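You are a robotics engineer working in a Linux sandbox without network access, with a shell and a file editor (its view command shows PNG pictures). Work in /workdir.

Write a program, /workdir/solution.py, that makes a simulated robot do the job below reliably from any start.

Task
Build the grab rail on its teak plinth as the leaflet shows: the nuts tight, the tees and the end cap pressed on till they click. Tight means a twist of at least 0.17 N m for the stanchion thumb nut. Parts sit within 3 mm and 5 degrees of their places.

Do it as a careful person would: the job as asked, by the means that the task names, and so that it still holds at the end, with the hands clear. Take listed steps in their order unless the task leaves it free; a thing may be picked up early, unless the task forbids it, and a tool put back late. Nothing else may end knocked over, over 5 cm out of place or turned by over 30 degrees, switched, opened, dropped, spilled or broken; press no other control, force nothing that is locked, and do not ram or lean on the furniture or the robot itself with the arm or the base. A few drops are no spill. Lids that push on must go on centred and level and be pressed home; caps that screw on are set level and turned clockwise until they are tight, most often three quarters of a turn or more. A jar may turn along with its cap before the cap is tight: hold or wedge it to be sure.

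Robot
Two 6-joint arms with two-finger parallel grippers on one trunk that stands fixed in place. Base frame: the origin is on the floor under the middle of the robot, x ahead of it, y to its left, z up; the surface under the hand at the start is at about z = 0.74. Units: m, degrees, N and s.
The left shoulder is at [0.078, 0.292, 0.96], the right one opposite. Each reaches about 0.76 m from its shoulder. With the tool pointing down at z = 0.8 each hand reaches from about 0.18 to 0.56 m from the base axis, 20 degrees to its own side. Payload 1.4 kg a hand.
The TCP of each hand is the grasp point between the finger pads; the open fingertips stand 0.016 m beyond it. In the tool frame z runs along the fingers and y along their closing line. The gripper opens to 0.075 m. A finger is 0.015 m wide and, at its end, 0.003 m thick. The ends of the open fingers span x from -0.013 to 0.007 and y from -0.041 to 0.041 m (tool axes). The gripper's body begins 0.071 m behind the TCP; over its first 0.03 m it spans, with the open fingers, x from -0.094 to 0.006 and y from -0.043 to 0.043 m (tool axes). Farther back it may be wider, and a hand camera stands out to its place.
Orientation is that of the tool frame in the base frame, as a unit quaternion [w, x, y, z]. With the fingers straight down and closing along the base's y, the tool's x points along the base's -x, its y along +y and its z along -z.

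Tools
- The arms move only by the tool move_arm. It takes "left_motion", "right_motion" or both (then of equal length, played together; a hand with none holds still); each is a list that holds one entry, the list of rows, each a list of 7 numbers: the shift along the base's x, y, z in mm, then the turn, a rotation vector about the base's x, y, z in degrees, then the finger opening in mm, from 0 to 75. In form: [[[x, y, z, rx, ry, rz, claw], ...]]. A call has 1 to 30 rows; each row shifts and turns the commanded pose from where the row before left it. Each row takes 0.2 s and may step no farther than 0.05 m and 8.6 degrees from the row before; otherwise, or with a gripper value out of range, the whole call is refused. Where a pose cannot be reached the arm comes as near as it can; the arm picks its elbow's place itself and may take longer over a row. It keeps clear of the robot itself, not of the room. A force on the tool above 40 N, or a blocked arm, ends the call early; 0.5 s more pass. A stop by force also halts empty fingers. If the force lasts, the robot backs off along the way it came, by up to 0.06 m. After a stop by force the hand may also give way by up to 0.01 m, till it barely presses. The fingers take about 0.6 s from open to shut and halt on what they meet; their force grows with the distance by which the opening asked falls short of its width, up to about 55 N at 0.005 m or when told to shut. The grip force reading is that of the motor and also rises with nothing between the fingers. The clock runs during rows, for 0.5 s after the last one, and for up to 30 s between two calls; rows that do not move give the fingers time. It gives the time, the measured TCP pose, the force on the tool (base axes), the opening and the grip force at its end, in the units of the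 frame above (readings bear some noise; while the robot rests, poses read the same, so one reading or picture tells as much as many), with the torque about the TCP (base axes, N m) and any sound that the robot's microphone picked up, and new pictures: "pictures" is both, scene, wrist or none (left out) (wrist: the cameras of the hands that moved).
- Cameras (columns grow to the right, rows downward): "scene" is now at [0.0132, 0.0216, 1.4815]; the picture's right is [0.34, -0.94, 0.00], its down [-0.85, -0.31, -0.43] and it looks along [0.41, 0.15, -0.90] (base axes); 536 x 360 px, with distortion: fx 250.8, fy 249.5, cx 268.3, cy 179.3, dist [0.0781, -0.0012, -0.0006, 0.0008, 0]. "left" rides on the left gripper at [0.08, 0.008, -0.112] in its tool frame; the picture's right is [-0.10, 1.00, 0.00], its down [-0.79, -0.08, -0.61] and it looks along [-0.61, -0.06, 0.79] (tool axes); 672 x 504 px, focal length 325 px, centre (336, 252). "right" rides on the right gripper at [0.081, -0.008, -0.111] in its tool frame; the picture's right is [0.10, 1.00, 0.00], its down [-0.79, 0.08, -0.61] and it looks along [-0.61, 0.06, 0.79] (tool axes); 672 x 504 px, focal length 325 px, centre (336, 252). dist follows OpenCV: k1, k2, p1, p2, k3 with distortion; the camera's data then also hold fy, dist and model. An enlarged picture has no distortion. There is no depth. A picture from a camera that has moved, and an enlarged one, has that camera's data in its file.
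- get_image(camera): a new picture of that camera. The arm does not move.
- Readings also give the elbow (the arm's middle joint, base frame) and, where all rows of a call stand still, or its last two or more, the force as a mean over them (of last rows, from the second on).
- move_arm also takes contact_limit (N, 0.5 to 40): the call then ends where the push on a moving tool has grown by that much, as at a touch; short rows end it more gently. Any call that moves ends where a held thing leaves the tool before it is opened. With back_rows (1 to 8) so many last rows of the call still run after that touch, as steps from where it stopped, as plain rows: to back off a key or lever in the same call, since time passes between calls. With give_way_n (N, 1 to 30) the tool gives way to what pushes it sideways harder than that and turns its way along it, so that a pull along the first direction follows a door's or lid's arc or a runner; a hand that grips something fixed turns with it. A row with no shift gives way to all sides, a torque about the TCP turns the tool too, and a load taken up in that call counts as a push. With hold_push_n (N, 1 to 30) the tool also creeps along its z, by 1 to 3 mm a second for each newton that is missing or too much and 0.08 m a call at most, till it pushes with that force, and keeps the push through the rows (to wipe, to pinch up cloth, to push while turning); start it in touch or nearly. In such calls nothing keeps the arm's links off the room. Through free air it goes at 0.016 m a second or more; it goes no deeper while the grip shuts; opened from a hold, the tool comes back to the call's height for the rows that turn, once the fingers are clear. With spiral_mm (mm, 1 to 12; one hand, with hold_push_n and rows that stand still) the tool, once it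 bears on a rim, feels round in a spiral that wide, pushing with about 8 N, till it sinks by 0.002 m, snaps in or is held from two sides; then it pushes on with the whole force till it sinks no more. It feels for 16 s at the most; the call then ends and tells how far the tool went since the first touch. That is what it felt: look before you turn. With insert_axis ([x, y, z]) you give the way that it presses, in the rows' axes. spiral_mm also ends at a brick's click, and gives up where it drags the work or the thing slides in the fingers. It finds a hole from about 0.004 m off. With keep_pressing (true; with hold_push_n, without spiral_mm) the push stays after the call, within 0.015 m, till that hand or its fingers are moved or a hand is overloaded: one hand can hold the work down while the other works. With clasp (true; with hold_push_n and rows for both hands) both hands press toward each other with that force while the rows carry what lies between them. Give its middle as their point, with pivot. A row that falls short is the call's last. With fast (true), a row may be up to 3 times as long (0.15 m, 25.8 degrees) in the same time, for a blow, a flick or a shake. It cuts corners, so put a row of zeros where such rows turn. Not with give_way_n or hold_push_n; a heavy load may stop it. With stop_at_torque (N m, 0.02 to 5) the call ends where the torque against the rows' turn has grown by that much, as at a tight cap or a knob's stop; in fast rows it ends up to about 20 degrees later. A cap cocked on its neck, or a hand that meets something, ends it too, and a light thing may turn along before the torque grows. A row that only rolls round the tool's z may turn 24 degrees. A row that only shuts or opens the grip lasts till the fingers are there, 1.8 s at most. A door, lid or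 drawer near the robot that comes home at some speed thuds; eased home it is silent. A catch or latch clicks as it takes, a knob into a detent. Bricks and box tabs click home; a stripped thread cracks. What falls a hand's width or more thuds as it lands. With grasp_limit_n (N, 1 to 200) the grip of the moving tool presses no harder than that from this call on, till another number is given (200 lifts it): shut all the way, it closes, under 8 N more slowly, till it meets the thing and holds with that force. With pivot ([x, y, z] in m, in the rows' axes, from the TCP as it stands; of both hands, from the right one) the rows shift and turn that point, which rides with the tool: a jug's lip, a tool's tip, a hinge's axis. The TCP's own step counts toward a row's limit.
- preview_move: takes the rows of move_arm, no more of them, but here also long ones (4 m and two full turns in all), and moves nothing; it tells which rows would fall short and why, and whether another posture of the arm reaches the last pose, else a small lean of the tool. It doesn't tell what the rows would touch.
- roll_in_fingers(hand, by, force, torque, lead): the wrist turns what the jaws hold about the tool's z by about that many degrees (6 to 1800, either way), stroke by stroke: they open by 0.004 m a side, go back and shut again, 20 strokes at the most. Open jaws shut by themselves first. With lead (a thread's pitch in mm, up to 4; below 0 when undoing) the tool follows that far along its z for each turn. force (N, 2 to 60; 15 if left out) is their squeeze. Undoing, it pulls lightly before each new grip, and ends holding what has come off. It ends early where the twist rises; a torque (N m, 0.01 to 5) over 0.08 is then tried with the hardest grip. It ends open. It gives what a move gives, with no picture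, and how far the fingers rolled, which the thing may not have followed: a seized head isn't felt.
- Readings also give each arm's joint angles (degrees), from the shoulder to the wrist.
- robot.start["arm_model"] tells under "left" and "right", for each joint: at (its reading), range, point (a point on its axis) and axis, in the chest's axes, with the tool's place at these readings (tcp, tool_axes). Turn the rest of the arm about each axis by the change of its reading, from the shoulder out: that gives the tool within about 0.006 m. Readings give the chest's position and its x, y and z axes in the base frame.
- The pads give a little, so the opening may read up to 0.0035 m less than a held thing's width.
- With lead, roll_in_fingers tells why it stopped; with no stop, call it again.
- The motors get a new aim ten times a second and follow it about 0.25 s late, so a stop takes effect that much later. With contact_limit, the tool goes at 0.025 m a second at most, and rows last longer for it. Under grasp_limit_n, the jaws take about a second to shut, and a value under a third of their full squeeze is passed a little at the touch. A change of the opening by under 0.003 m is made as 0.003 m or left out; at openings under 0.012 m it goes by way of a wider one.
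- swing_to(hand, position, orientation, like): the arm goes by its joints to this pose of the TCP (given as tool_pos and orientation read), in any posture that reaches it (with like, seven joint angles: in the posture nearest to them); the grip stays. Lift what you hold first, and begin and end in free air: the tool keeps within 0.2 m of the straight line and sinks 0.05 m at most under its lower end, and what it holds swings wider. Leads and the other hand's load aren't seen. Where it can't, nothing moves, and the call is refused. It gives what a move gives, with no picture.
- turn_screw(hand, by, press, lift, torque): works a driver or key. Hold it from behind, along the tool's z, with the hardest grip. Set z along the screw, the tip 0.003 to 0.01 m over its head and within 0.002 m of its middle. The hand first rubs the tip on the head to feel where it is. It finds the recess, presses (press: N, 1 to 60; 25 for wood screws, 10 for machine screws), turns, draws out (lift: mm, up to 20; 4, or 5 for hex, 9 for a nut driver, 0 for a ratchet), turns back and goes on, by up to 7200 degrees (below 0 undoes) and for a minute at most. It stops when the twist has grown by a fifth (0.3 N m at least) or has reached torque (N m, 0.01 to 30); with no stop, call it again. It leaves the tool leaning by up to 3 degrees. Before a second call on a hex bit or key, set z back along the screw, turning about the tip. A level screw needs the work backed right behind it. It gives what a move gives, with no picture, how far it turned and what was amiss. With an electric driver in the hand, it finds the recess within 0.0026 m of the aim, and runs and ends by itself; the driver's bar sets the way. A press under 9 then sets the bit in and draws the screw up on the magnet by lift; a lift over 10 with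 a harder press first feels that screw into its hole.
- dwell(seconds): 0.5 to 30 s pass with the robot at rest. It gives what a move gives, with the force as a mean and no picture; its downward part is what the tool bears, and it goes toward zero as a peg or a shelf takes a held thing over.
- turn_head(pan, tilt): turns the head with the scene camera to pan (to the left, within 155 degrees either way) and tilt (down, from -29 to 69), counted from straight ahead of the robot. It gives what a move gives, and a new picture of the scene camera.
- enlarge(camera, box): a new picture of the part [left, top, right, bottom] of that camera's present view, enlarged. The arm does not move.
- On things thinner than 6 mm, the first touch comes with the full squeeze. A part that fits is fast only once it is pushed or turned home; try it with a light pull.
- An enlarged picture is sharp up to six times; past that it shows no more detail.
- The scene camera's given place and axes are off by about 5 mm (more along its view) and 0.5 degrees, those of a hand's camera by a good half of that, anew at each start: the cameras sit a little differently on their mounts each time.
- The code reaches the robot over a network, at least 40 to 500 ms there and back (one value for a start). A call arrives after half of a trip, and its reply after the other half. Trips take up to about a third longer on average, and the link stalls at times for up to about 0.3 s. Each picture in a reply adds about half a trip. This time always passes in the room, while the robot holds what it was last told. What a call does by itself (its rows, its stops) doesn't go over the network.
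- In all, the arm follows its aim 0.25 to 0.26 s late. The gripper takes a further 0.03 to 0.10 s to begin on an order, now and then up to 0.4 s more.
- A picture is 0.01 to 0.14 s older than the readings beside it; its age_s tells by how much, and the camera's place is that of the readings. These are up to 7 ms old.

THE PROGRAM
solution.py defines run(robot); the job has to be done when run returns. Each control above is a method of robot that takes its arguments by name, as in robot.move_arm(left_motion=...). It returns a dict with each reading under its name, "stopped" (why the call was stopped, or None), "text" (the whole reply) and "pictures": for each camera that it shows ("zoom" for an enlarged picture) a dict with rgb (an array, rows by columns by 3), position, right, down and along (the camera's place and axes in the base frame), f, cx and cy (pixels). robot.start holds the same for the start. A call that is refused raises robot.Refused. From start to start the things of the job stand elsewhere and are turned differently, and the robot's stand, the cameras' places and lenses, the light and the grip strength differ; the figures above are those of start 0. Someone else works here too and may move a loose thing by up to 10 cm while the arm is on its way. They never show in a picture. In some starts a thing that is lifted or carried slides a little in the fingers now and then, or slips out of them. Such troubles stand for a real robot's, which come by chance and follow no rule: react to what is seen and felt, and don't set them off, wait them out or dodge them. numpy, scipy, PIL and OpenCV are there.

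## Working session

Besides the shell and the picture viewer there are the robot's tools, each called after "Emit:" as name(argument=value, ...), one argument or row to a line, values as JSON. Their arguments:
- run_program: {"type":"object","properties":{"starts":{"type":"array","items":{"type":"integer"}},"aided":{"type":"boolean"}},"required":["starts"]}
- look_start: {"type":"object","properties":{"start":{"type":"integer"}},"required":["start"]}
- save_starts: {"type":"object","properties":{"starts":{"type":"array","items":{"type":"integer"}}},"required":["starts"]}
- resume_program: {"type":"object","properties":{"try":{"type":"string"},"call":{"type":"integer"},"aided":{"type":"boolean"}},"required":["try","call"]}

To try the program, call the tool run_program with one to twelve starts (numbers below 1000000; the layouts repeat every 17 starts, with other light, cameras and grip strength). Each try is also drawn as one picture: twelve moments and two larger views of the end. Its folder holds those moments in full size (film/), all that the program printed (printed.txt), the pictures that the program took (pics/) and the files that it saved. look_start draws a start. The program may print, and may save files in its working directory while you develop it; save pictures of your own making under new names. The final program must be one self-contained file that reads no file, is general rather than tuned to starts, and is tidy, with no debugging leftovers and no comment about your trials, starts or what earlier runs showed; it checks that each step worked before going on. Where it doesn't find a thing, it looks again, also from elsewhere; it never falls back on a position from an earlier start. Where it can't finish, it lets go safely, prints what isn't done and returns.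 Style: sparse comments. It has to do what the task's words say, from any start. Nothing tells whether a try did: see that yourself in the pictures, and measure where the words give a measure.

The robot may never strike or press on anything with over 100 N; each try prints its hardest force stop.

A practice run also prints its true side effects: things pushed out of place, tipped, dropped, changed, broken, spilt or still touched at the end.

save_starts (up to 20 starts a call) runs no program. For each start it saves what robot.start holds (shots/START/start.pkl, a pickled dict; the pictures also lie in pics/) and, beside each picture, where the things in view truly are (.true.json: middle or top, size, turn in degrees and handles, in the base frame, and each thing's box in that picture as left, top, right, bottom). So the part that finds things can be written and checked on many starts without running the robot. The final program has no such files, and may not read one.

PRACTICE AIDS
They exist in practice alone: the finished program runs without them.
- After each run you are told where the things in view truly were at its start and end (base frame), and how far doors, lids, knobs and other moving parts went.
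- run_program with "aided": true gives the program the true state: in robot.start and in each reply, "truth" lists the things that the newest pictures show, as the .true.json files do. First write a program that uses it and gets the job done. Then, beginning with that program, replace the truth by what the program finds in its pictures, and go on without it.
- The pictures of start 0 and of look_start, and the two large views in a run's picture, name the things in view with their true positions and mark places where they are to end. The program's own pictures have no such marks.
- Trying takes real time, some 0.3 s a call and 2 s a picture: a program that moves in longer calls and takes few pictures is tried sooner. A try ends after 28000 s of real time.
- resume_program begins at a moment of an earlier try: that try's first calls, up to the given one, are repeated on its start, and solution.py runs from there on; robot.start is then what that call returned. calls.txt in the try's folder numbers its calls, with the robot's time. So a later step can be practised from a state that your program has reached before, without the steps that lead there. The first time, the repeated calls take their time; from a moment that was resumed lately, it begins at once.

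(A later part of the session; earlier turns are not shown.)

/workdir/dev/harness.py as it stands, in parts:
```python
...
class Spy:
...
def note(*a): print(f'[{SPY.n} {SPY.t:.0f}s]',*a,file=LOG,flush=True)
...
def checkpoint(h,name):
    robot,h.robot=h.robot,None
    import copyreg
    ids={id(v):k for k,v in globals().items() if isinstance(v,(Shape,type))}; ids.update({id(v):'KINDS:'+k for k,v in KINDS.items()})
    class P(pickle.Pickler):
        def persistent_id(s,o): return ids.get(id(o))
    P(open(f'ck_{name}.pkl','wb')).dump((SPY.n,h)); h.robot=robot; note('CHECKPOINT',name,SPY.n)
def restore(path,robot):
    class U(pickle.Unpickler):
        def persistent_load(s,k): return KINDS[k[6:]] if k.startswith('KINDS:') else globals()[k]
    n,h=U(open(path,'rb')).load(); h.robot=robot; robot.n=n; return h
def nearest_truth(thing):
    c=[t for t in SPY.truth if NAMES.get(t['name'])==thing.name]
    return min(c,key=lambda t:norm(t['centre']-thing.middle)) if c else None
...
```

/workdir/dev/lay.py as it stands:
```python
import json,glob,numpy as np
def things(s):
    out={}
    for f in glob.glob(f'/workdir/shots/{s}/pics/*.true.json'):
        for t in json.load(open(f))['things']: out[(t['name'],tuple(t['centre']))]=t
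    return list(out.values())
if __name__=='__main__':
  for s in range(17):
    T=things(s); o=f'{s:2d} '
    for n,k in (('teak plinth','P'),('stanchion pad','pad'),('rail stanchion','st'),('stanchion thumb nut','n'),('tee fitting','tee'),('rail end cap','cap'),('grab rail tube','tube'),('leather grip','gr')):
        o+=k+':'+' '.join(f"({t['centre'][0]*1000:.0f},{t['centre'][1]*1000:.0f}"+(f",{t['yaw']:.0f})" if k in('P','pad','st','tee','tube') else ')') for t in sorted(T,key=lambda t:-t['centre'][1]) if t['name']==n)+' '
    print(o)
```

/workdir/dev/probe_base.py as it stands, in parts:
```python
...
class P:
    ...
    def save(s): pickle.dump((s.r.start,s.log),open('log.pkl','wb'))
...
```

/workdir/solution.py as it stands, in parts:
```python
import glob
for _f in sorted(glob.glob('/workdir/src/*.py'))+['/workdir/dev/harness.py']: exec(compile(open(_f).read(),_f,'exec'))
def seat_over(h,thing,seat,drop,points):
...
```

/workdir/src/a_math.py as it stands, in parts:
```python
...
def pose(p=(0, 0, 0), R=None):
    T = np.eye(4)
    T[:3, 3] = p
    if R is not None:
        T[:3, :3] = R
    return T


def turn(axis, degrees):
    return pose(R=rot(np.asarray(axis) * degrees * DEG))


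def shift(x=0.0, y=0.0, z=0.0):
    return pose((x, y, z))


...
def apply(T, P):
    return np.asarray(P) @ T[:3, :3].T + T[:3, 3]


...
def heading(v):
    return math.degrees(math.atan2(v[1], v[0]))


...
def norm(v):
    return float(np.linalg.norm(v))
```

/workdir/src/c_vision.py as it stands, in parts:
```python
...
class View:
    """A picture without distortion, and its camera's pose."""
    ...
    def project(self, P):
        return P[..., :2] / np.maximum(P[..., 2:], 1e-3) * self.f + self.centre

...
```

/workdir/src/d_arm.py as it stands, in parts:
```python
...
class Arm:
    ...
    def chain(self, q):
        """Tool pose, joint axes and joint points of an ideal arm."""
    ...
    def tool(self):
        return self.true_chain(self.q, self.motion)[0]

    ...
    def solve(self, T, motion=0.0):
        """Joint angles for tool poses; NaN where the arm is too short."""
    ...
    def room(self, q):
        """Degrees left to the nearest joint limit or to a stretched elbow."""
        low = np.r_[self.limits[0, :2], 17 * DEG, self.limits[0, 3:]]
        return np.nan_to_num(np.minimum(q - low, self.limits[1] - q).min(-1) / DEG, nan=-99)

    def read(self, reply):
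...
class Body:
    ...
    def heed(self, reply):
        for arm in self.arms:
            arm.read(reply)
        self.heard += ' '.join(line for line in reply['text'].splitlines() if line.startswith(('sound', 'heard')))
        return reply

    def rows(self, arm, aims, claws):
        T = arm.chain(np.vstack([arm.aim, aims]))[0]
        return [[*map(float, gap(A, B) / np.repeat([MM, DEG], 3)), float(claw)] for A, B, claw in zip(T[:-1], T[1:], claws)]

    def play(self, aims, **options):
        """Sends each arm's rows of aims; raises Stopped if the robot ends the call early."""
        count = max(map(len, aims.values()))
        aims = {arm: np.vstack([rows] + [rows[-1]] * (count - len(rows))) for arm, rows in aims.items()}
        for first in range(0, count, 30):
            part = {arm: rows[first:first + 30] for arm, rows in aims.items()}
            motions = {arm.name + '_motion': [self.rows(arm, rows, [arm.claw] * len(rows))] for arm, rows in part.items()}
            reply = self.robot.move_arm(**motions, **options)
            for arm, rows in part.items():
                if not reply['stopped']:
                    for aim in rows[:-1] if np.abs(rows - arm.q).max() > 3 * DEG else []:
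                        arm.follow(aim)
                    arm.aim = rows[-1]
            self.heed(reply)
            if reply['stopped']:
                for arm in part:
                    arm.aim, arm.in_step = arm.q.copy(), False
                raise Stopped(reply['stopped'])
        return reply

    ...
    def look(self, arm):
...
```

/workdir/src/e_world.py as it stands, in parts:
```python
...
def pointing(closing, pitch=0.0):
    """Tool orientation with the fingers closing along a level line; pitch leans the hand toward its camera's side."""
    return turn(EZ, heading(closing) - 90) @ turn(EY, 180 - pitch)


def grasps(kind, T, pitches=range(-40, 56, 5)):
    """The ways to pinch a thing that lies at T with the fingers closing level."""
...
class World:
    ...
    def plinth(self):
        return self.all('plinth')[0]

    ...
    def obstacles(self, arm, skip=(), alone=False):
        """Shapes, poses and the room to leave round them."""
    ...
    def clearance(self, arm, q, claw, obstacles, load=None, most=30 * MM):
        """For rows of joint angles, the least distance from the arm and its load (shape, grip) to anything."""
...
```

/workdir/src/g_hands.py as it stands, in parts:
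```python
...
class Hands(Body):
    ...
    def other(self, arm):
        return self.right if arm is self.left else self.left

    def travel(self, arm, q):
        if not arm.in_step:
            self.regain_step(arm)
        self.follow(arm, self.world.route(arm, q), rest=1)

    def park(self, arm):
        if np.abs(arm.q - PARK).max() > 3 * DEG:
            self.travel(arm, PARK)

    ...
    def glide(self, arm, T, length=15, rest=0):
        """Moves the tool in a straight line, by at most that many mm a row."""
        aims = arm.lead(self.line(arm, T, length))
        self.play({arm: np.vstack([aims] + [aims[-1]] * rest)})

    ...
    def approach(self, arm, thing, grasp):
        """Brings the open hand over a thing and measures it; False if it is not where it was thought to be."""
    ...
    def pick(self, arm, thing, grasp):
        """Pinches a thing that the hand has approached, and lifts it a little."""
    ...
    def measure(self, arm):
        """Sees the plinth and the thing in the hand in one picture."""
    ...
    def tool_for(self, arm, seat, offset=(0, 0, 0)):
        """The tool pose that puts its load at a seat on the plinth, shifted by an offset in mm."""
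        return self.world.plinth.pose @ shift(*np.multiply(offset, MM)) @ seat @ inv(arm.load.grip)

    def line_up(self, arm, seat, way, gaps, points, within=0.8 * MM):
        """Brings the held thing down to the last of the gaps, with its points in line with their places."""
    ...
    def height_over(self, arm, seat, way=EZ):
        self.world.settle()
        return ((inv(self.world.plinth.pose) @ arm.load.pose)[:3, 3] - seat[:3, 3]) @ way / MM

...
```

Emit:
run_program(
  starts=[1,5],
  aided=true,
)

```text
start 1: the program ran to its end; ended at 212 s after 137 calls; force stops 0; side effects: none; picture: runs/017_start1/film.png
truly, at the start (base frame, m): teak plinth middle [0.355, 0.025, 0.763], turned -90.0 degrees; stanchion pad middle [0.345, 0.222, 0.744], turned -91.0 degrees; rail stanchion middle [0.341, 0.292, 0.773], turned -84.0 degrees; stanchion pad middle [0.324, -0.204, 0.744], turned -103.0 degrees; rail stanchion middle [0.338, -0.282, 0.773], turned -93.0 degrees; leather grip middle [0.532, 0.015, 0.769], turned 176.0 degrees; grab rail tube middle [0.475, 0.027, 0.764], turned 176.0 degrees; tee fitting middle [0.57, 0.338, 0.755], turned 41.0 degrees; tee fitting middle [0.445, -0.162, 0.755], turned -105.0 degrees; stanchion thumb nut middle [0.445, 0.344, 0.747], turned -58.0 degrees; stanchion thumb nut middle [0.653, 0.214, 0.747], turned -174.0 degrees; stanchion thumb nut middle [0.565, -0.311, 0.747], turned 158.0 degrees; stanchion thumb nut middle [0.548, -0.124, 0.747], turned -65.0 degrees; rail end cap middle [0.442, -0.264, 0.753], turned 65.0 degrees; tube rest middle [0.504, 0.017, 0.755], turned -94.0 degrees; teal vinyl pleat middle [0.29, -0.418, 0.756], turned 0.0 degrees
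truly, at the end (base frame, m): teak plinth middle [0.355, 0.025, 0.763], turned -90.0 degrees; stanchion pad middle [0.354, 0.125, 0.767], turned -90.0 degrees; rail stanchion middle [0.355, 0.125, 0.804], turned -90.0 degrees; stanchion pad middle [0.354, -0.075, 0.767], turned -90.0 degrees; rail stanchion middle [0.356, -0.074, 0.804], turned -90.0 degrees; leather grip middle [0.532, 0.015, 0.769], turned 176.0 degrees; grab rail tube middle [0.475, 0.027, 0.764], turned 176.0 degrees; tee fitting middle [0.57, 0.338, 0.755], turned 41.0 degrees; tee fitting middle [0.445, -0.162, 0.755], turned -105.0 degrees; stanchion thumb nut middle [0.445, 0.344, 0.747], turned -58.0 degrees; stanchion thumb nut middle [0.653, 0.214, 0.747], turned -174.0 degrees; stanchion thumb nut middle [0.565, -0.311, 0.747], turned 158.0 degrees; stanchion thumb nut middle [0.548, -0.124, 0.747], turned -65.0 degrees; rail end cap middle [0.442, -0.264, 0.753], turned 65.0 degrees; tube rest middle [0.504, 0.017, 0.755], turned -94.0 degrees; grab rail leaflet middle [0.693, -0.063, 0.873], turned -90.0 degrees
pad 1 0 height -1.2 [ 1.4 -0.6  2.6]
pad -1 0 height -2.4 [0.6 0.  3.7]
stanchion 1 0 height 0.3 [-4.2  1.4  1.4]
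stanchion -1 0 height 0.2 [3.3 0.3 1.5]
137

start 5: the program ran to its end; ended at 183 s after 159 calls; force stops 0; side effects: none; picture: runs/017_start5/film.png
truly, at the start (base frame, m): teak plinth middle [0.416, 0.147, 0.763], turned -92.0 degrees; stanchion pad middle [0.372, 0.343, 0.744], turned -85.0 degrees; rail stanchion middle [0.418, 0.409, 0.773], turned -92.0 degrees; stanchion pad middle [0.394, -0.058, 0.744], turned -96.0 degrees; rail stanchion middle [0.362, -0.162, 0.773], turned -108.0 degrees; leather grip middle [0.595, 0.199, 0.769], turned -177.0 degrees; grab rail tube middle [0.536, 0.205, 0.764], turned -177.0 degrees; tee fitting middle [0.535, 0.419, 0.755], turned 106.0 degrees; tee fitting middle [0.504, -0.145, 0.755], turned 104.0 degrees; stanchion thumb nut middle [0.6, 0.457, 0.747], turned -71.0 degrees; stanchion thumb nut middle [0.584, -0.238, 0.747], turned 161.0 degrees; stanchion thumb nut middle [0.609, -0.067, 0.747], turned 150.0 degrees; rail end cap middle [0.621, -0.001, 0.753], turned -137.0 degrees; teal vinyl pleat middle [0.34, -0.318, 0.756], turned 0.0 degrees; blue vinyl bolster middle [0.425, -0.318, 0.759], turned 0.0 degrees; white vinyl pleat middle [0.51, -0.318, 0.756], turned 0.0 degrees
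truly, at the end (base frame, m): teak plinth middle [0.416, 0.147, 0.763], turned -92.0 degrees; stanchion pad middle [0.419, 0.246, 0.767], turned -92.0 degrees; rail stanchion middle [0.419, 0.246, 0.804], turned -92.0 degrees; stanchion pad middle [0.412, 0.047, 0.767], turned -92.0 degrees; rail stanchion middle [0.414, 0.047, 0.804], turned -93.0 degrees; leather grip middle [0.595, 0.199, 0.769], turned -177.0 degrees; grab rail tube middle [0.536, 0.205, 0.764], turned -177.0 degrees; tee fitting middle [0.535, 0.419, 0.755], turned 106.0 degrees; tee fitting middle [0.504, -0.145, 0.755], turned 104.0 degrees; stanchion thumb nut middle [0.653, 0.401, 0.747], turned 117.0 degrees; stanchion thumb nut middle [0.6, 0.457, 0.747], turned -71.0 degrees; stanchion thumb nut middle [0.609, -0.067, 0.747], turned 150.0 degrees; rail end cap middle [0.621, -0.001, 0.753], turned -137.0 degrees; tube rest middle [0.566, 0.198, 0.755], turned -87.0 degrees; grab rail leaflet middle [0.761, 0.12, 0.873], turned -89.0 degrees
pad 1 0 height -0.7 [-0.9 -0.7  3.1]
pad -1 0 height 0.0 [1.6 0.6 3.7]
stanchion 1 0 height -0.6 [ 5.9 -0.3  0.9]
stanchion -1 0 height -0.6 [-6.1 -7.8 -0.8]
159
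```

```bash
cd /workdir; for s in 1 5; do grep -E "TRUTH|ENTRY|WIGGLE|line_up|CHECK" runs/017_start$s/notes.txt | cut -c1-140; echo; done
```

```text
[41 77s] TRUTH left pad rel [ 0.5 -0.2 -3.2] plinth [-10.2  -0.3   2. ] yaw 0
[43 79s] TRUTH left pad rel [ 0.5  0.7 -3.8] plinth [-9.2  0.2  2.3] yaw 0
[45 81s] TRUTH left pad rel [ 0.5  0.1 -3.4] plinth [-9.3  0.3  2.4] yaw 1
[45 81s] line_up 0 [-2.2  1.4 23.6 -2.2  1.  24.4] [-0.3 -0.5 -0.2]
[47 84s] TRUTH left pad rel [ 0.6  0.5 -3.2] plinth [-8.9  0.   2.9] yaw 0
[47 84s] line_up 1 [ 0.   0.5 24.3  0.   0.6 24.4] [-0.  -0.   0.1]
[49 86s] TRUTH left pad rel [ 0.7  0.5 -3.7] plinth [-10.1  -0.9   2.4] yaw 0
[49 86s] ENTRY pad 1 23 14.68858576067069 14.753489279596986 [-0.8 -0.6  1.8]
[69 117s] TRUTH right pad rel [ 1.4  0.2 -4.6] plinth [-11.1   0.4   2.6] yaw 0
[71 119s] TRUTH right pad rel [ 1.3 -0.3 -5.5] plinth [-10.3   1.2   2.6] yaw 0
[73 122s] TRUTH right pad rel [ 1.4 -0.8 -5.4] plinth [-10.1   1.5   2.8] yaw 0
[73 122s] line_up 0 [-0.3 -0.8 25.  -0.3 -0.7 25.1] [-0.  -0.   0.1]
[75 123s] TRUTH right pad rel [ 0.9 -0.1 -5.5] plinth [-9.9  1.5  2.9] yaw 0
[75 123s] line_up 1 [-0.8 -0.  25.  -0.8 -0.1 24.9] [-0.1  0.1 -0. ]
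[77 126s] TRUTH right pad rel [ 1.2 -0.8 -6. ] plinth [-9.6  1.4  2.7] yaw 1
[77 126s] ENTRY pad -1 23 14.469032000414071 14.404368094830721 [-3.4 -1.1  0.5]
[96 156s] TRUTH left stanchion rel [-0.2 -0.3 -1.6] plinth [-9.7  2.6  1.9] yaw -15
[98 158s] TRUTH left stanchion rel [ 0.1 -0.1 -2.3] plinth [-8.7  1.7  2.8] yaw -15
[100 160s] TRUTH left stanchion rel [ 0.3  0.7 -1.6] plinth [-9.4  0.7  2.9] yaw -15
[100 160s] line_up 0 [-2.5  2.  15.7 -2.5  1.9 15.7] [-0.2 -0.  -0. ]
[102 163s] TRUTH left stanchion rel [-0.5 -0.1 -2. ] plinth [-9.1  1.8  2.5] yaw -15
[102 163s] line_up 1 [ 2.1 -1.4 16.5  2.1 -0.7 16.6] [-0.1 -0.1  0.4]
[104 165s] TRUTH left stanchion rel [-0.7  0.4 -1.2] plinth [-8.9  1.6  2.7] yaw -15
[104 165s] line_up 2 [-0.2  0.3 14.2 -0.2  0.7 14.8] [-0.3 -0.3  0.3]
[106 167s] TRUTH left stanchion rel [-0.2 -0.2 -2.3] plinth [-8.6  1.2  2.7] yaw -15
[106 167s] ENTRY stanchion 1 15 3.310486637289306 3.0055221302496546 [ 0.1 -0.2 -0.8]
[125 197s] TRUTH right stanchion rel [ 1.2 -0.9 -3.4] plinth [-10.2   0.3   2.4] yaw 23
[127 200s] TRUTH right stanchion rel [ 0.6 -1.4 -2.9] plinth [-9.7  1.2  2.2] yaw 23
[129 202s] TRUTH right stanchion rel [ 0.3 -1.4 -2.8] plinth [-9.3  1.2  2.1] yaw 23
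[129 202s] line_up 0 [-0.9 -0.2 14.8 -0.9 -0.1 14.7] [-0.4  0.1  0. ]
[131 204s] TRUTH right stanchion rel [ 0.8 -1.7 -2.9] plinth [-9.7  1.   2.6] yaw 23
[131 204s] line_up 1 [-0.4 -0.6 12.8 -0.4 -0.8 12.6] [ 0.1  0.1 -0.1]
[133 206s] TRUTH right stanchion rel [ 0.7 -1.7 -2.5] plinth [-9.4  0.8  2.4] yaw 23
[133 206s] ENTRY stanchion -1 15 3.7036642113262017 4.111005442535204 [-4.6 -2.5 -2. ]
[137 211s] CHECKPOINT nuts 137

[40 65s] TRUTH left pad rel [-0.6  0.4 -2.6] plinth [11.7  3.5  2. ] yaw -2
[42 67s] TRUTH left pad rel [-0.5  0.2 -3. ] plinth [11.1  3.3  2.1] yaw -2
[44 68s] TRUTH left pad rel [-1.   0.4 -2.9] plinth [10.8  3.6  2.3] yaw -1
[44 68s] line_up 0 [-1.8  0.6 24.  -1.8  0.3 24.9] [ 0.  -0.5 -0.2]
[46 70s] TRUTH left pad rel [-0.9  0.9 -3. ] plinth [11.3  2.8  2.5] yaw -2
[46 70s] line_up 1 [-2.6  0.9 22.3 -2.6  0.9 22.7] [-0.1 -0.2 -0. ]
[48 72s] TRUTH left pad rel [-0.7  0.3 -3.1] plinth [11.2  3.   2.6] yaw -2
[48 72s] line_up 2 [-2.5 -0.8 24.1 -2.5 -0.6 24.7] [-0.  -0.4  0.1]
[50 74s] TRUTH left pad rel [-1.3  0.6 -3. ] plinth [11.2  3.   2.5] yaw -1
[50 74s] line_up 3 [-1.  -0.3 25.3 -1.  -0.5 25.5] [ 0.1 -0.1 -0.1]
[52 75s] TRUTH left pad rel [-0.4  0.5 -3.3] plinth [11.3  3.1  2.6] yaw -2
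[52 75s] line_up 4 [-0.2  0.4 26.1 -0.2  0.7 26.2] [ 0.  -0.   0.2]
[54 77s] TRUTH left pad rel [-0.7  0.5 -3.4] plinth [10.9  2.9  2.5] yaw -1
[54 77s] ENTRY pad 1 23 12.79890243836037 13.026004196851314 [1.7 0.  0.7]
[77 99s] TRUTH left pad rel [ 1.5  0.8 -2.2] plinth [11.3  2.6  2.5] yaw -2
[79 101s] TRUTH left pad rel [ 0.5  1.2 -2.3] plinth [12.1  2.3  2.2] yaw -1
[81 102s] TRUTH left pad rel [ 1.1  0.7 -2.1] plinth [12.1  2.5  2.6] yaw -2
[81 102s] line_up 0 [ 0.7 -1.3 23.2  0.7 -1.3 23.6] [-0.1 -0.2 -0. ]
[83 104s] TRUTH left pad rel [ 0.7  0.6 -2.3] plinth [12.1  2.7  2.7] yaw -2
[83 104s] line_up 1 [ 1.1 -1.6 23.1  1.1 -1.2 23.2] [-0.1 -0.   0.3]
[85 106s] TRUTH left pad rel [ 0.7  0.9 -2.4] plinth [11.8  3.   2.6] yaw -2
[85 106s] line_up 2 [-2.   1.8 22.9 -2.   2.  23.4] [-0.3 -0.3  0.1]
[87 108s] TRUTH left pad rel [ 1.5  0.5 -2.6] plinth [12.1  2.5  2.6] yaw -1
[87 108s] line_up 3 [-0.1  0.8 26.6 -0.1  0.2 27.1] [-0.2 -0.3 -0.3]
[89 110s] TRUTH left pad rel [ 1.6  0.8 -2.3] plinth [11.7  2.7  2.6] yaw -1
[89 110s] ENTRY pad -1 23 13.063950552743474 13.161646232941491 [-1.6  0.   0.5]
[112 133s] TRUTH left stanchion rel [-1.   0.5 -2.7] plinth [12.1  2.6  2.6] yaw -0
[114 136s] TRUTH left stanchion rel [-0.5  0.3 -2.7] plinth [12.1  2.7  2.6] yaw -0
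[116 137s] TRUTH left stanchion rel [-1.5  1.1 -0.6] plinth [12.5  2.6  2.7] yaw -0
[116 137s] line_up 0 [-2.   1.3 17.3 -2.   1.  16.2] [ 0.   0.6 -0.2]
[118 139s] TRUTH left stanchion rel [-1.2  1.3 -0.2] plinth [12.2  2.3  2.6] yaw -0
[118 139s] line_up 1 [-1.9  1.4 18.7 -1.9  1.2 17.7] [-0.   0.5 -0.2]
[120 141s] TRUTH left stanchion rel [-1.9  1.3 -0.3] plinth [12.8  1.7  2.7] yaw -0
[120 141s] line_up 2 [-1.8  1.5 19.3 -1.8  1.3 19. ] [-0.1  0.2 -0.1]
[122 142s] TRUTH left stanchion rel [-1.5  0.9 -0.2] plinth [12.4  1.7  2.8] yaw -1
[122 142s] line_up 3 [-0.5 -0.3 12.3 -0.4  0.1 12.3] [0.  0.1 0.2]
[124 144s] TRUTH left stanchion rel [-0.3  0.4 -3.5] plinth [12.6  1.4  2.5] yaw -0
[124 144s] ENTRY stanchion 1 15 4.115530367373138 0.8894119853893045 [-2.8  2.1 -0.2]
[143 167s] TRUTH right stanchion rel [-0.1  0.4 -2. ] plinth [12.   1.1  1.8] yaw 45
[145 169s] TRUTH right stanchion rel [ 0.5 -0.  -2.9] plinth [11.4  1.5  2.5] yaw 46
[147 170s] TRUTH right stanchion rel [ 0.4 -0.4 -2.3] plinth [11.3  2.1  2.6] yaw 46
[147 170s] line_up 0 [-0.2 -5.2 14.9 -0.2 -4.4 15.3] [ 0.6 -0.2  0.5]
[149 173s] TRUTH right stanchion rel [ 0.5 -0.1 -2.4] plinth [11.7  2.3  2.6] yaw 46
[149 173s] line_up 1 [-2.1 -2.4 14.6 -2.1 -2.8 15.4] [ 0.7 -0.5 -0.3]
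[151 176s] TRUTH right stanchion rel [ 0.9 -0.4 -3.1] plinth [12.   2.1  2.7] yaw 46
[151 176s] line_up 2 [-2.9 -0.8 14.8 -2.9 -0.7 15.7] [ 0.3 -0.5  0.1]
[153 178s] TRUTH right stanchion rel [ 1.   0.5 -2.7] plinth [12.5  2.4  2.7] yaw 46
[153 178s] line_up 3 [ 0.5 -0.3 16.5  0.5 -0.7 16.9] [-0.1 -0.2 -0.2]
[155 179s] TRUTH right stanchion rel [ 0.4  0.3 -2.3] plinth [12.2  1.9  2.3] yaw 46
[155 179s] ENTRY stanchion -1 15 0.31353444715234713 0.9342133343375469 [-0.3  0.6 -0.4]
[159 183s] CHECKPOINT nuts 159
```

```bash
cd /workdir; cat > dev/p2.py <<'E'
import glob
for _f in sorted(glob.glob('/workdir/src/*.py'))+['/workdir/dev/harness.py']: exec(compile(open(_f).read(),_f,'exec'))
def tr(h,thing,tag):
    t=nearest_truth(thing); note(tag,t and (t['centre'],t['yaw'],t['tilt'],{k:v for k,v in t.items() if k not in('name','centre','yaw','tilt','size','box','foot_top_z')}))
def run(robot):
    global SPY
    SPY=robot=Spy(robot); h=restore('/workdir/runs/017_start1/ck_nuts.pkl',robot)
    a=h.left; seat=shift(.05,.1,PLATE_TOP*MM); P=h.world.plinth.pose
    thing=max(h.world.all('nut'),key=lambda t:t.pose[1,3])
    def plan():
        best=None
        for g in grasps(thing.kind,thing.pose,[0]):
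            q=a.solve(thing.pose@g.tool)
            if a.room(q)>5 and (best is None or abs(q[5])<best[0]): best=(abs(q[5]),g)
        return best[1]
    g=plan(); h.approach(a,thing,g); g=plan(); h.pick(a,thing,g); note('held',gap(inv(g.tool),thing.grip)/np.repeat([MM,DEG],3),a.width)
    T=h.tool_for(a,seat); seat=seat@turn(EZ,40-heading(-T[:3,0]))
    h.travel(a,a.solve(h.tool_for(a,seat,(0,0,35)))); h.measure(a)
    h.line_up(a,seat,EZ,(21,15),np.zeros((1,3)))
    checkpoint(h,'over')
    for z in (9,6,3):
        h.glide(a,h.tool_for(a,seat,(0,0,z)),2,rest=1); r=h.height_over(a,seat); h.measure(a); note('DOWN',z,r,h.height_over(a,seat),a.force); tr(h,thing,'nut')
    checkpoint(h,'on')
    for k in range(7):
        r=robot.roll_in_fingers(hand='left',by=360,force=15,torque=0.25,lead=1.0); h.heed(r); note('ROLL',a.tool()[:3,3]*1e3,heading(-a.tool()[:3,0]),a.force,a.torque*100,a.width)
        h.look(a); tr(h,thing,'nut')
        print(r['text'].split('\n')[0][:200])
E
cp dev/p2.py solution.py
```

```text
(no output)
```

Emit:
resume_program(
  try="017_start1",
  call=137,
  aided=true,
)

```text
start 1: the program ran to its end; ended at 329 s after 46 calls; force stops 0; side effects: none; picture: runs/018_start1/film.png
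truly, at the start (base frame, m): teak plinth middle [0.355, 0.025, 0.763], turned -90.0 degrees; stanchion pad middle [0.345, 0.222, 0.744], turned -91.0 degrees; rail stanchion middle [0.341, 0.292, 0.773], turned -84.0 degrees; stanchion pad middle [0.324, -0.204, 0.744], turned -103.0 degrees; rail stanchion middle [0.338, -0.282, 0.773], turned -93.0 degrees; leather grip middle [0.532, 0.015, 0.769], turned 176.0 degrees; grab rail tube middle [0.475, 0.027, 0.764], turned 176.0 degrees; tee fitting middle [0.57, 0.338, 0.755], turned 41.0 degrees; tee fitting middle [0.445, -0.162, 0.755], turned -105.0 degrees; stanchion thumb nut middle [0.445, 0.344, 0.747], turned -58.0 degrees; stanchion thumb nut middle [0.653, 0.214, 0.747], turned -174.0 degrees; stanchion thumb nut middle [0.565, -0.311, 0.747], turned 158.0 degrees; stanchion thumb nut middle [0.548, -0.124, 0.747], turned -65.0 degrees; rail end cap middle [0.442, -0.264, 0.753], turned 65.0 degrees; tube rest middle [0.504, 0.017, 0.755], turned -94.0 degrees; teal vinyl pleat middle [0.29, -0.418, 0.756], turned 0.0 degrees
truly, at the end (base frame, m): teak plinth middle [0.355, 0.025, 0.763], turned -90.0 degrees; stanchion pad middle [0.355, 0.124, 0.767], turned -90.0 degrees; rail stanchion middle [0.354, 0.126, 0.804], turned -90.0 degrees; stanchion pad middle [0.354, -0.075, 0.767], turned -90.0 degrees; rail stanchion middle [0.356, -0.074, 0.804], turned -90.0 degrees; leather grip middle [0.533, 0.015, 0.769], turned 176.0 degrees; grab rail tube middle [0.475, 0.027, 0.764], turned 176.0 degrees; tee fitting middle [0.445, -0.162, 0.755], turned -105.0 degrees; stanchion thumb nut middle [0.445, 0.141, 0.747], turned 22.0 degrees; stanchion thumb nut middle [0.565, -0.311, 0.747],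 turned 158.0 degrees; stanchion thumb nut middle [0.548, -0.124, 0.747], turned -65.0 degrees; rail end cap middle [0.442, -0.264, 0.753], turned 65.0 degrees; tube rest middle [0.504, 0.017, 0.755], turned -94.0 degrees; grab rail leaflet middle [0.693, -0.063, 0.873], turned -90.0 degrees; blue vinyl bolster middle [0.375, -0.418, 0.759], turned 0.0 degrees; teal vinyl pleat middle [0.29, -0.418, 0.756], turned 0.0 degrees
time: 283.3
time: 313.4
time: 316.3
time: 319.2
time: 322.1
time: 325.0
time: 327.9
```

```bash
cd /workdir; cat runs/018_start1/notes.txt | cut -c1-330; ls runs/018_start1/fits
```

```text
[140 220s]    fit nut share 0.62 n 43 [ 0.1  0.1 -0.5] [-0.  0.  0.]
[142 222s]    fit nut share 0.68 n 51 [ 0.5  0.4 -1.3] [-0.  0.  0.]
[144 224s]    fit nut share 0.77 n 58 [ 0.8  0.1 -1.2] [0. 0. 0.]
[146 225s]    fit nut share 0.88 n 67 [ 0.8  0.2 -1. ] [-0.  0.  0.]
[153 234s]    fit nut share 0.74 n 42 [-1.6  0.1  1.1] [-0.1  0.1 -0. ]
[153 234s]    fit nut share 0.27 n 15 [-1.9 -0.2 -1.2] [-0. -0.  0.]
[153 234s]    fit nut share 0.86 n 48 [ 1.8 -0.1 -1.6] [-0.  -0.7 -0. ]
[153 234s] held [-3.3 -0.   4.9  0.2 -0.7 -0.1] 23.5
[155 237s]    fit plinth share 0.77 n 305 [ 1.  -1.8  0.9] [-0.3 -0.2 -0.3]
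[155 237s]    fit nut share 0.91 n 51 [ 0.4  0.1 -0.7] [-0.  -0.4  0. ]
[155 237s] TRUTH left nut rel [ 3.7  2.4 -9.2] plinth [-8.9  0.   3.2] yaw 40
[157 239s]    fit plinth share 0.79 n 308 [ 1.6  0.  -0.3] [-0.3 -0.2 -0. ]
[157 239s]    fit nut share 0.91 n 51 [ 0.4  0.2 -0.8] [-0.  -0.5 -0. ]
[157 239s] TRUTH left nut rel [ 2.6  2.8 -8.9] plinth [-8.4  1.2  2.3] yaw 40
[159 242s]    fit plinth share 0.78 n 308 [ 0.8  0.1 -0.3] [-0.1 -0.2 -0. ]
[159 242s]    fit nut share 0.89 n 49 [ 0.6  0.  -0.9] [-0.  -0.3 -0. ]
[159 242s] TRUTH left nut rel [ 2.7  1.8 -7.4] plinth [-8.9  1.3  2.3] yaw 40
[159 242s] line_up 0 [-2.   1.7 14.6] [-0.5 -0.3 -0.1]
[161 244s]    fit plinth share 0.76 n 299 [ 0.4 -0.2 -0.3] [ 0. -0. -0.]
[161 244s]    fit nut share 0.80 n 44 [ 0.1  0.1 -0.3] [ 0.  -0.3 -0. ]
[161 244s]    fit nut share 0.37 n 20 [-1.4 -0.1  0.1] [-0.  -0.4  0. ]
[161 244s]    fit nut share 0.61 n 34 [ 2.2 -0.3 -0.6] [0.  0.1 0. ]
[161 244s]    fit nut share 0.55 n 30 [ 0.1 -0.6 -2.4] [0.  0.5 0. ]
[161 244s]    fit nut share 0.85 n 47 [ 0.2  0.1 -0.3] [-0. -1. -0.]
[161 244s]    fit nut share 0.84 n 47 [-0.6 -0.1 -4.1] [-0.  -1.5  0. ]
[161 244s]    fit nut share 0.24 n 14 [1.9 0.3 1.2] [-0.   0.1 -0. ]
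[161 244s]    fit nut share 0.84 n 47 [-3.9  0.1 -1.4] [-0. -1.  0.]
[161 244s]    fit nut share 0.21 n 13 [0.5 0.4 0.5] [-0.   0.1 -0. ]
[161 244s]    fit nut share 0.25 n 15 [-1.7  0.1 -0.9] [ 0.   0.1 -0. ]
[161 244s] TRUTH left nut rel [ 2.8  1.3 -7.7] plinth [-9.1  1.1  2.3] yaw 40
[161 244s] line_up 1 [ 2.2  0.3 14.3] [-0.7  1.2  0.1]
[163 246s]    fit plinth share 0.77 n 311 [ 0.2  0.4 -0.1] [-0.1  0.   0. ]
[163 246s]    fit nut share 0.87 n 48 [ 0.2  0.  -0.2] [-0.  -0.3 -0. ]
[163 246s] TRUTH left nut rel [ 2.2  1.8 -6.9] plinth [-9.3  1.6  2.4] yaw 40
[163 246s] line_up 2 [ 0.6 -0.4 14.2] [-0.2  0.3 -0.2]
[163 246s] CHECKPOINT over 163
[165 248s]    fit plinth share 0.77 n 308 [ 0.4 -0.  -0.3] [-0.1 -0.1 -0. ]
[165 248s]    fit nut share 0.85 n 48 [ 0.3 -0.  -0.3] [-0.  -0.1 -0. ]
[165 248s] TRUTH left nut rel [ 2.1  1.1 -7.3] plinth [-9.2  1.4  2.2] yaw 40
[165 248s] DOWN 9 9.450330837874803 9.739746739304195 [ 0.5 -1.6  0.8]
[165 248s] nut ([0.403, 0.125, 0.796], -29.0, 3, {})
[167 251s]    fit plinth share 0.77 n 315 [-1.  -1.4 -0.4] [-0.1 -0.  -0.2]
[167 251s]    fit nut share 0.86 n 48 [ 0.3 -0.  -0.5] [-0.  -0.1 -0. ]
[167 251s] TRUTH left nut rel [ 2.   1.7 -6.2] plinth [-10.4   0.2   2.1] yaw 40
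[167 251s] DOWN 6 7.6857886325224225 7.895939672022484 [-0.2  1.1  3.3]
[167 251s] nut ([0.403, 0.124, 0.793], -29.0, 3, {})
[169 253s]    fit plinth share 0.78 n 319 [-0.7 -1.3 -0.7] [-0.1 -0.1 -0.2]
[169 253s]    fit nut share 0.86 n 48 [ 0.1 -0.  -0.3] [-0.1 -0.1 -0. ]
[169 253s] TRUTH left nut rel [ 1.9  1.6 -6.1] plinth [-10.3   0.2   1.9] yaw 40
[169 253s] DOWN 3 7.860412968277747 8.041702009644242 [0.6 0.7 5.5]
[169 253s] nut ([0.403, 0.124, 0.793], -29.0, 3, {})
[169 253s] CHECKPOINT on 169
[170 283s] REPLY roll_in_fingers fingers rolled: 161.0 | strokes: 3 | stopped: the grip shut on nothing
[170 283s] ROLL [401.2 130.6 799.9] -146.79542169608612 [-2.8  1.4  1.3] [ 7. -5.  6.] 5.3
[171 283s] nut ([0.445, 0.141, 0.747], 22.0, 180, {})
[172 313s] REPLY roll_in_fingers fingers rolled: 1.0 | strokes: 1 | stopped: the grip shut on nothing
[172 313s] ROLL [411.1 121.3 803.3] -147.86682477178795 [ 0.  -0.6  0.5] [2. 3. 2.] 0.0
[173 313s] nut ([0.445, 0.141, 0.747], 22.0, 180, {})
[174 316s] REPLY roll_in_fingers fingers rolled: 0.0 | strokes: 0 | stopped: the jaws are shut, and hold nothing
[174 316s] ROLL [411.  121.3 803.2] -147.9707713882566 [ 1.3 -0.2  0.6] [5. 6. 0.] 0.0
[175 316s] nut ([0.445, 0.141, 0.747], 22.0, 180, {})
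[176 319s] REPLY roll_in_fingers fingers rolled: 0.0 | strokes: 0 | stopped: the jaws are shut, and hold nothing
[176 319s] ROLL [410.8 121.4 803.1] -147.9767656342004 [0.8 0.8 0.2] [ 0.  2. -3.] 0.0
[177 319s] nut ([0.445, 0.141, 0.747], 22.0, 180, {})
[178 322s] REPLY roll_in_fingers fingers rolled: 0.0 | strokes: 0 | stopped: the jaws are shut, and hold nothing
[178 322s] ROLL [410.7 121.5 803. ] -147.97249744539707 [ 1.9 -0.5  0.1] [3. 2. 1.] 0.0
[179 322s] nut ([0.445, 0.141, 0.747], 22.0, 180, {})
[180 325s] REPLY roll_in_fingers fingers rolled: 0.0 | strokes: 0 | stopped: the jaws are shut, and hold nothing
[180 325s] ROLL [410.6 121.5 802.9] -147.9747107049939 [1.  0.  0.7] [4. 5. 0.] 0.0
[181 325s] nut ([0.445, 0.141, 0.747], 22.0, 180, {})
[182 328s] REPLY roll_in_fingers fingers rolled: 0.0 | strokes: 0 | stopped: the jaws are shut, and hold nothing
[182 328s] ROLL [410.5 121.5 802.9] -147.9838928783197 [ 0.8 -0.3  0.9] [2. 4. 2.] 0.0
[183 328s] nut ([0.445, 0.141, 0.747], 22.0, 180, {})
0140.jpg
0142.jpg
0144.jpg
0146.jpg
0153.jpg
0155.jpg
0157.jpg
0159.jpg
0161.jpg
0163.jpg
0165.jpg
0167.jpg
0169.jpg
```

```bash
cd /workdir; python3 - <<'E'
import sys; sys.path.insert(0,'dev')
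from lay import things
print({(t['name'],tuple(t['size'])) for s in range(17) for t in things(s) if 'nut' in t['name'] or 'tee' in t['name'] or 'cap' in t['name']})
from PIL import Image
import glob
fs=sorted(glob.glob('runs/018_start1/pics/*left.png')); print([f[-12:] for f in fs])
W=Image.new('RGB',(1500,1000))
for i,(f,b) in enumerate([(fs[4],(280,120,405,245)),(fs[7],(275,150,400,275)),(fs[-8],(275,150,400,275))]):
    W.paste(Image.open(f).crop(b).resize((500,500),Image.BICUBIC),(i*500,0))
for i,(f,b) in enumerate([('0146',(280,120,405,245)),('0157',(275,150,400,275)),('0169',(275,150,400,275))]):
    W.paste(Image.open(f'runs/018_start1/fits/{f}.jpg').crop(b).resize((500,500),Image.BICUBIC),(i*500,500))
W.save('pics/m.png')
E
```

```text
{('rail end cap', (0.029, 0.029, 0.026)), ('tee fitting', (0.04, 0.03, 0.05)), ('stanchion thumb nut', (0.025, 0.025, 0.014))}
['168_left.png', '170_left.png', '172_left.png', '174_left.png', '182_left.png', '184_left.png', '186_left.png', '189_left.png', '191_left.png', '193_left.png', '195_left.png', '197_left.png', '200_left.png', '203_left.png', '206_left.png', '208_left.png', '210_left.png', '212_left.png', '214_left.png', '216_left.png']
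```

View /workdir/pics/m.png

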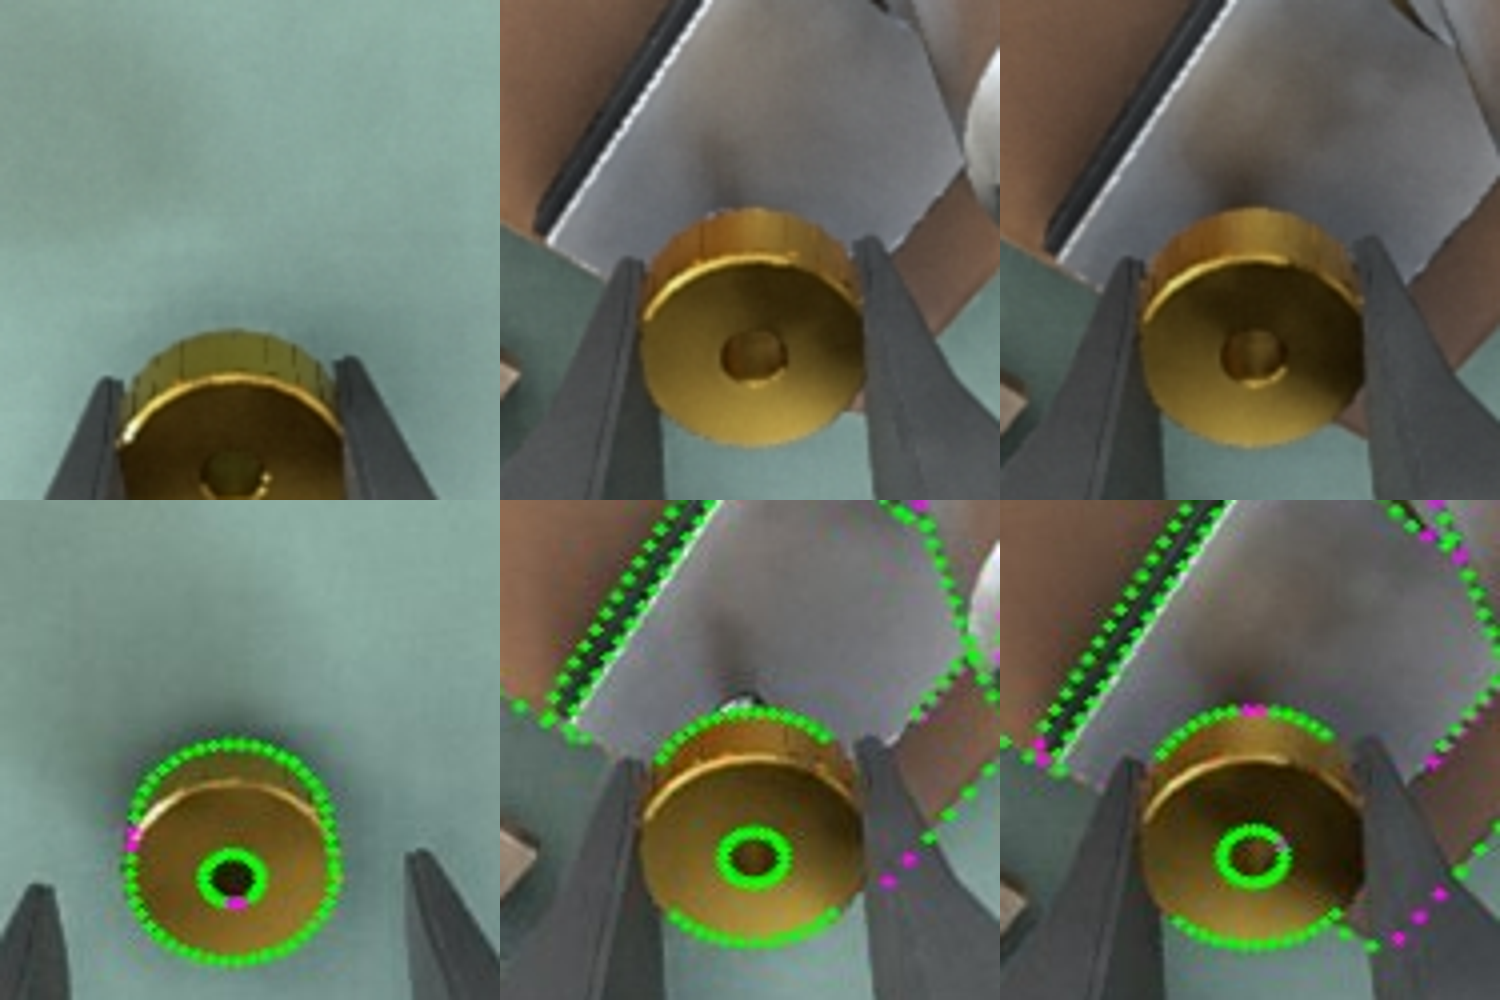

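```bash
cd /workdir; cat > dev/p3.py <<'E'
import glob
for _f in sorted(glob.glob('/workdir/src/*.py'))+['/workdir/dev/harness.py']: exec(compile(open(_f).read(),_f,'exec'))
def zoom(h,a,p,half):
    v=h.look(a); uv=v.project(apply(inv(v.pose),p)); d=apply(inv(v.pose),p)[2]; r=half*v.f/d
    box=[int(max(0,uv[0]-r*4/3)),int(max(0,uv[1]-r)),int(min(671,uv[0]+r*4/3)),int(min(503,uv[1]+r))]
    z=View(h.robot.enlarge(camera=a.name,box=box)['pictures']['zoom']); rel=inv(View(dict(h.robot.r.get_image(camera=a.name)['pictures'][a.name])).pose)@z.pose
    z.pose=v.pose@rel; return z
def run(robot):
    global SPY
    SPY=robot=Spy(robot); h=restore('/workdir/runs/017_start1/ck_nuts.pkl',robot); out=[]
    for a,name,i,yaws in((h.right,'nut',0,(0,)),(h.right,'tee',0,(0,)),(h.right,'cap',0,(0,)),(h.left,'nut',-1,(0,)),(h.left,'tee',-1,(0,))):
        t=sorted(h.world.all(name),key=lambda t:t.pose[1,3])[i]; h.park(h.other(a)); a.claw=75
        p=t.middle; b=heading(p-a.points[0]); obs=h.world.obstacles(a)
        for pitch in (0,50):
          for db,dz,back in itertools.product((0,15,-15,30,-30),(22,30,40,50) if pitch else (40,),(0.0,.02)):
            R=turn(EZ,b+db)@pointing(EY,pitch); T=shift(*(p+R[:3,:3]@[0,0,-back]+[0,0,dz*MM]))@R; q=a.solve(T)
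            if a.room(q)>3 and h.world.clearance(a,q,75,obs)[0]>8*MM:
                h.travel(a,q); z=zoom(h,a,p,.02 if name!='tee' else .036); out.append((name,pitch,t.pose,z.rgb.astype(np.uint8),z.f,z.centre,z.pose)); break
    pickle.dump(out,open('out.pkl','wb'))
E
cp dev/p3.py solution.py
```

```text
(no output)
```

Emit:
resume_program(
  try="017_start1",
  call=137,
  aided=true,
)

```text
start 1: the program crashed; ended at 238 s after 21 calls; force stops 0; side effects: none; picture: runs/019_start1/film.png
truly, at the start (base frame, m): teak plinth middle [0.355, 0.025, 0.763], turned -90.0 degrees; stanchion pad middle [0.345, 0.222, 0.744], turned -91.0 degrees; rail stanchion middle [0.341, 0.292, 0.773], turned -84.0 degrees; stanchion pad middle [0.324, -0.204, 0.744], turned -103.0 degrees; rail stanchion middle [0.338, -0.282, 0.773], turned -93.0 degrees; leather grip middle [0.532, 0.015, 0.769], turned 176.0 degrees; grab rail tube middle [0.475, 0.027, 0.764], turned 176.0 degrees; tee fitting middle [0.57, 0.338, 0.755], turned 41.0 degrees; tee fitting middle [0.445, -0.162, 0.755], turned -105.0 degrees; stanchion thumb nut middle [0.445, 0.344, 0.747], turned -58.0 degrees; stanchion thumb nut middle [0.653, 0.214, 0.747], turned -174.0 degrees; stanchion thumb nut middle [0.565, -0.311, 0.747], turned 158.0 degrees; stanchion thumb nut middle [0.548, -0.124, 0.747], turned -65.0 degrees; rail end cap middle [0.442, -0.264, 0.753], turned 65.0 degrees; tube rest middle [0.504, 0.017, 0.755], turned -94.0 degrees; teal vinyl pleat middle [0.29, -0.418, 0.756], turned 0.0 degrees
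truly, at the end (base frame, m): teak plinth middle [0.355, 0.025, 0.763], turned -90.0 degrees; stanchion pad middle [0.354, 0.125, 0.767], turned -90.0 degrees; rail stanchion middle [0.355, 0.125, 0.804], turned -90.0 degrees; stanchion pad middle [0.354, -0.075, 0.767], turned -90.0 degrees; rail stanchion middle [0.356, -0.074, 0.804], turned -90.0 degrees; leather grip middle [0.532, 0.015, 0.769], turned 176.0 degrees; grab rail tube middle [0.475, 0.027, 0.764], turned 176.0 degrees; tee fitting middle [0.57, 0.338, 0.755], turned 41.0 degrees; tee fitting middle [0.445, -0.162, 0.755], turned -105.0 degrees; stanchion thumb nut middle [0.445, 0.344, 0.747], turned -58.0 degrees; stanchion thumb nut middle [0.653, 0.214, 0.747], turned -174.0 degrees; stanchion thumb nut middle [0.565, -0.311, 0.747], turned 158.0 degrees; stanchion thumb nut middle [0.548, -0.124, 0.747], turned -65.0 degrees; rail end cap middle [0.442, -0.264, 0.753], turned 65.0 degrees; white vinyl pleat middle [0.46, -0.418, 0.756], turned 0.0 degrees; blue vinyl bolster middle [0.375, -0.418, 0.759], turned 0.0 degrees
Traceback (most recent call last):
  File "solution.py", line 12, in run
    t=sorted(h.world.all(name),key=lambda t:t.pose[1,3])[i]; h.park(h.other(a)); a.claw=75
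                                                             ~~~~~~^^^^^^^^^^^^
  File "/workdir/src/g_hands.py", line 35, in park
    self.travel(arm, PARK)
    ~~~~~~~~~~~^^^^^^^^^^^
  File "/workdir/src/g_hands.py", line 31, in travel
    self.follow(arm, self.world.route(arm, q), rest=1)
    ~~~~~~~~~~~^^^^^^^^^^^^^^^^^^^^^^^^^^^^^^^^^^^^^^^
  File "/workdir/src/d_arm.py", line 209, in follow
    return self.play({arm: np.vstack([aims] + [aims[-1]] * rest)})
           ~~~~~~~~~^^^^^^^^^^^^^^^^^^^^^^^^^^^^^^^^^^^^^^^^^^^^^^
  File "/workdir/src/d_arm.py", line 185, in play
    reply = self.robot.move_arm(**motions, **options)
  File "/workdir/dev/harness.py", line 17, in g
    r=f(**a); s.n+=1; s.t=r.get('time',s.t); s.truth=r.get('truth',s.truth); s.last=r
Refused: row 1 steps farther than a row can; nothing moved
```

```bash
cd /workdir; python3 - <<'E'
p='src/d_arm.py'; s=open(p).read()
old=s[s.index('    def rows(self'):s.index('        for first in range(0, count, 30):')]
new='''    def rows(self, arm, aims):
        T = arm.chain(np.vstack([arm.aim, aims]))[0]
        return np.array([[*gap(A, B) / np.repeat([MM, DEG], 3), arm.claw] for A, B in zip(T[:-1], T[1:])])

    def fit_rows(self, aims):
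        """Makes the arms' rows equal in number, and splits those that are too long."""
        count = max(map(len, aims.values()))
        aims = {arm: np.vstack([rows] + [rows[-1]] * (count - len(rows))) for arm, rows in aims.items()}
        rows = np.array([self.rows(arm, rows) for arm, rows in aims.items()])
        size = np.maximum(np.linalg.norm(rows[..., :3], axis=-1) / 48, np.linalg.norm(rows[..., 3:6], axis=-1) / 8.3).max(0)
        at = np.concatenate([k + np.linspace(0, 1, int(n) + 2)[1:] for k, n in enumerate(size)])
        return {arm: np.array([np.interp(at, np.arange(count + 1), joint) for joint in np.vstack([arm.aim, rows]).T]).T
                for arm, rows in aims.items()}, len(at)

    def play(self, aims, **options):
        """Sends each arm's rows of aims; raises Stopped if the robot ends the call early."""
        aims, count = self.fit_rows(aims)
'''
s=s.replace(old,new).replace("[self.rows(arm, rows, [arm.claw] * len(rows))]","[self.rows(arm, rows).tolist()]")
open(p,'w').write(s)
E
```

```text
(no output)
```

Emit:
resume_program(
  try="017_start1",
  call=137,
)

```text
start 1: the program ran to its end; ended at 256 s after 33 calls; force stops 0; side effects: none; picture: runs/020_start1/film.png
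truly, at the start (base frame, m): teak plinth middle [0.355, 0.025, 0.763], turned -90.0 degrees; stanchion pad middle [0.345, 0.222, 0.744], turned -91.0 degrees; rail stanchion middle [0.341, 0.292, 0.773], turned -84.0 degrees; stanchion pad middle [0.324, -0.204, 0.744], turned -103.0 degrees; rail stanchion middle [0.338, -0.282, 0.773], turned -93.0 degrees; leather grip middle [0.532, 0.015, 0.769], turned 176.0 degrees; grab rail tube middle [0.475, 0.027, 0.764], turned 176.0 degrees; tee fitting middle [0.57, 0.338, 0.755], turned 41.0 degrees; tee fitting middle [0.445, -0.162, 0.755], turned -105.0 degrees; stanchion thumb nut middle [0.445, 0.344, 0.747], turned -58.0 degrees; stanchion thumb nut middle [0.653, 0.214, 0.747], turned -174.0 degrees; stanchion thumb nut middle [0.565, -0.311, 0.747], turned 158.0 degrees; stanchion thumb nut middle [0.548, -0.124, 0.747], turned -65.0 degrees; rail end cap middle [0.442, -0.264, 0.753], turned 65.0 degrees; tube rest middle [0.504, 0.017, 0.755], turned -94.0 degrees; teal vinyl pleat middle [0.29, -0.418, 0.756], turned 0.0 degrees
truly, at the end (base frame, m): teak plinth middle [0.355, 0.025, 0.763], turned -90.0 degrees; stanchion pad middle [0.354, 0.125, 0.767], turned -90.0 degrees; rail stanchion middle [0.355, 0.125, 0.804], turned -90.0 degrees; stanchion pad middle [0.354, -0.075, 0.767], turned -90.0 degrees; rail stanchion middle [0.356, -0.074, 0.804], turned -90.0 degrees; leather grip middle [0.532, 0.015, 0.769], turned 176.0 degrees; grab rail tube middle [0.475, 0.027, 0.764], turned 176.0 degrees; tee fitting middle [0.57, 0.338, 0.755], turned 41.0 degrees; tee fitting middle [0.445, -0.162, 0.755], turned -105.0 degrees; stanchion thumb nut middle [0.653, 0.214, 0.747], turned -174.0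 degrees; stanchion thumb nut middle [0.565, -0.311, 0.747], turned 158.0 degrees; stanchion thumb nut middle [0.548, -0.124, 0.747], turned -65.0 degrees; rail end cap middle [0.442, -0.264, 0.753], turned 65.0 degrees; tube rest middle [0.504, 0.017, 0.755], turned -94.0 degrees; blue vinyl bolster middle [0.375, -0.418, 0.759], turned 0.0 degrees; teal vinyl pleat middle [0.29, -0.418, 0.756], turned 0.0 degrees
```

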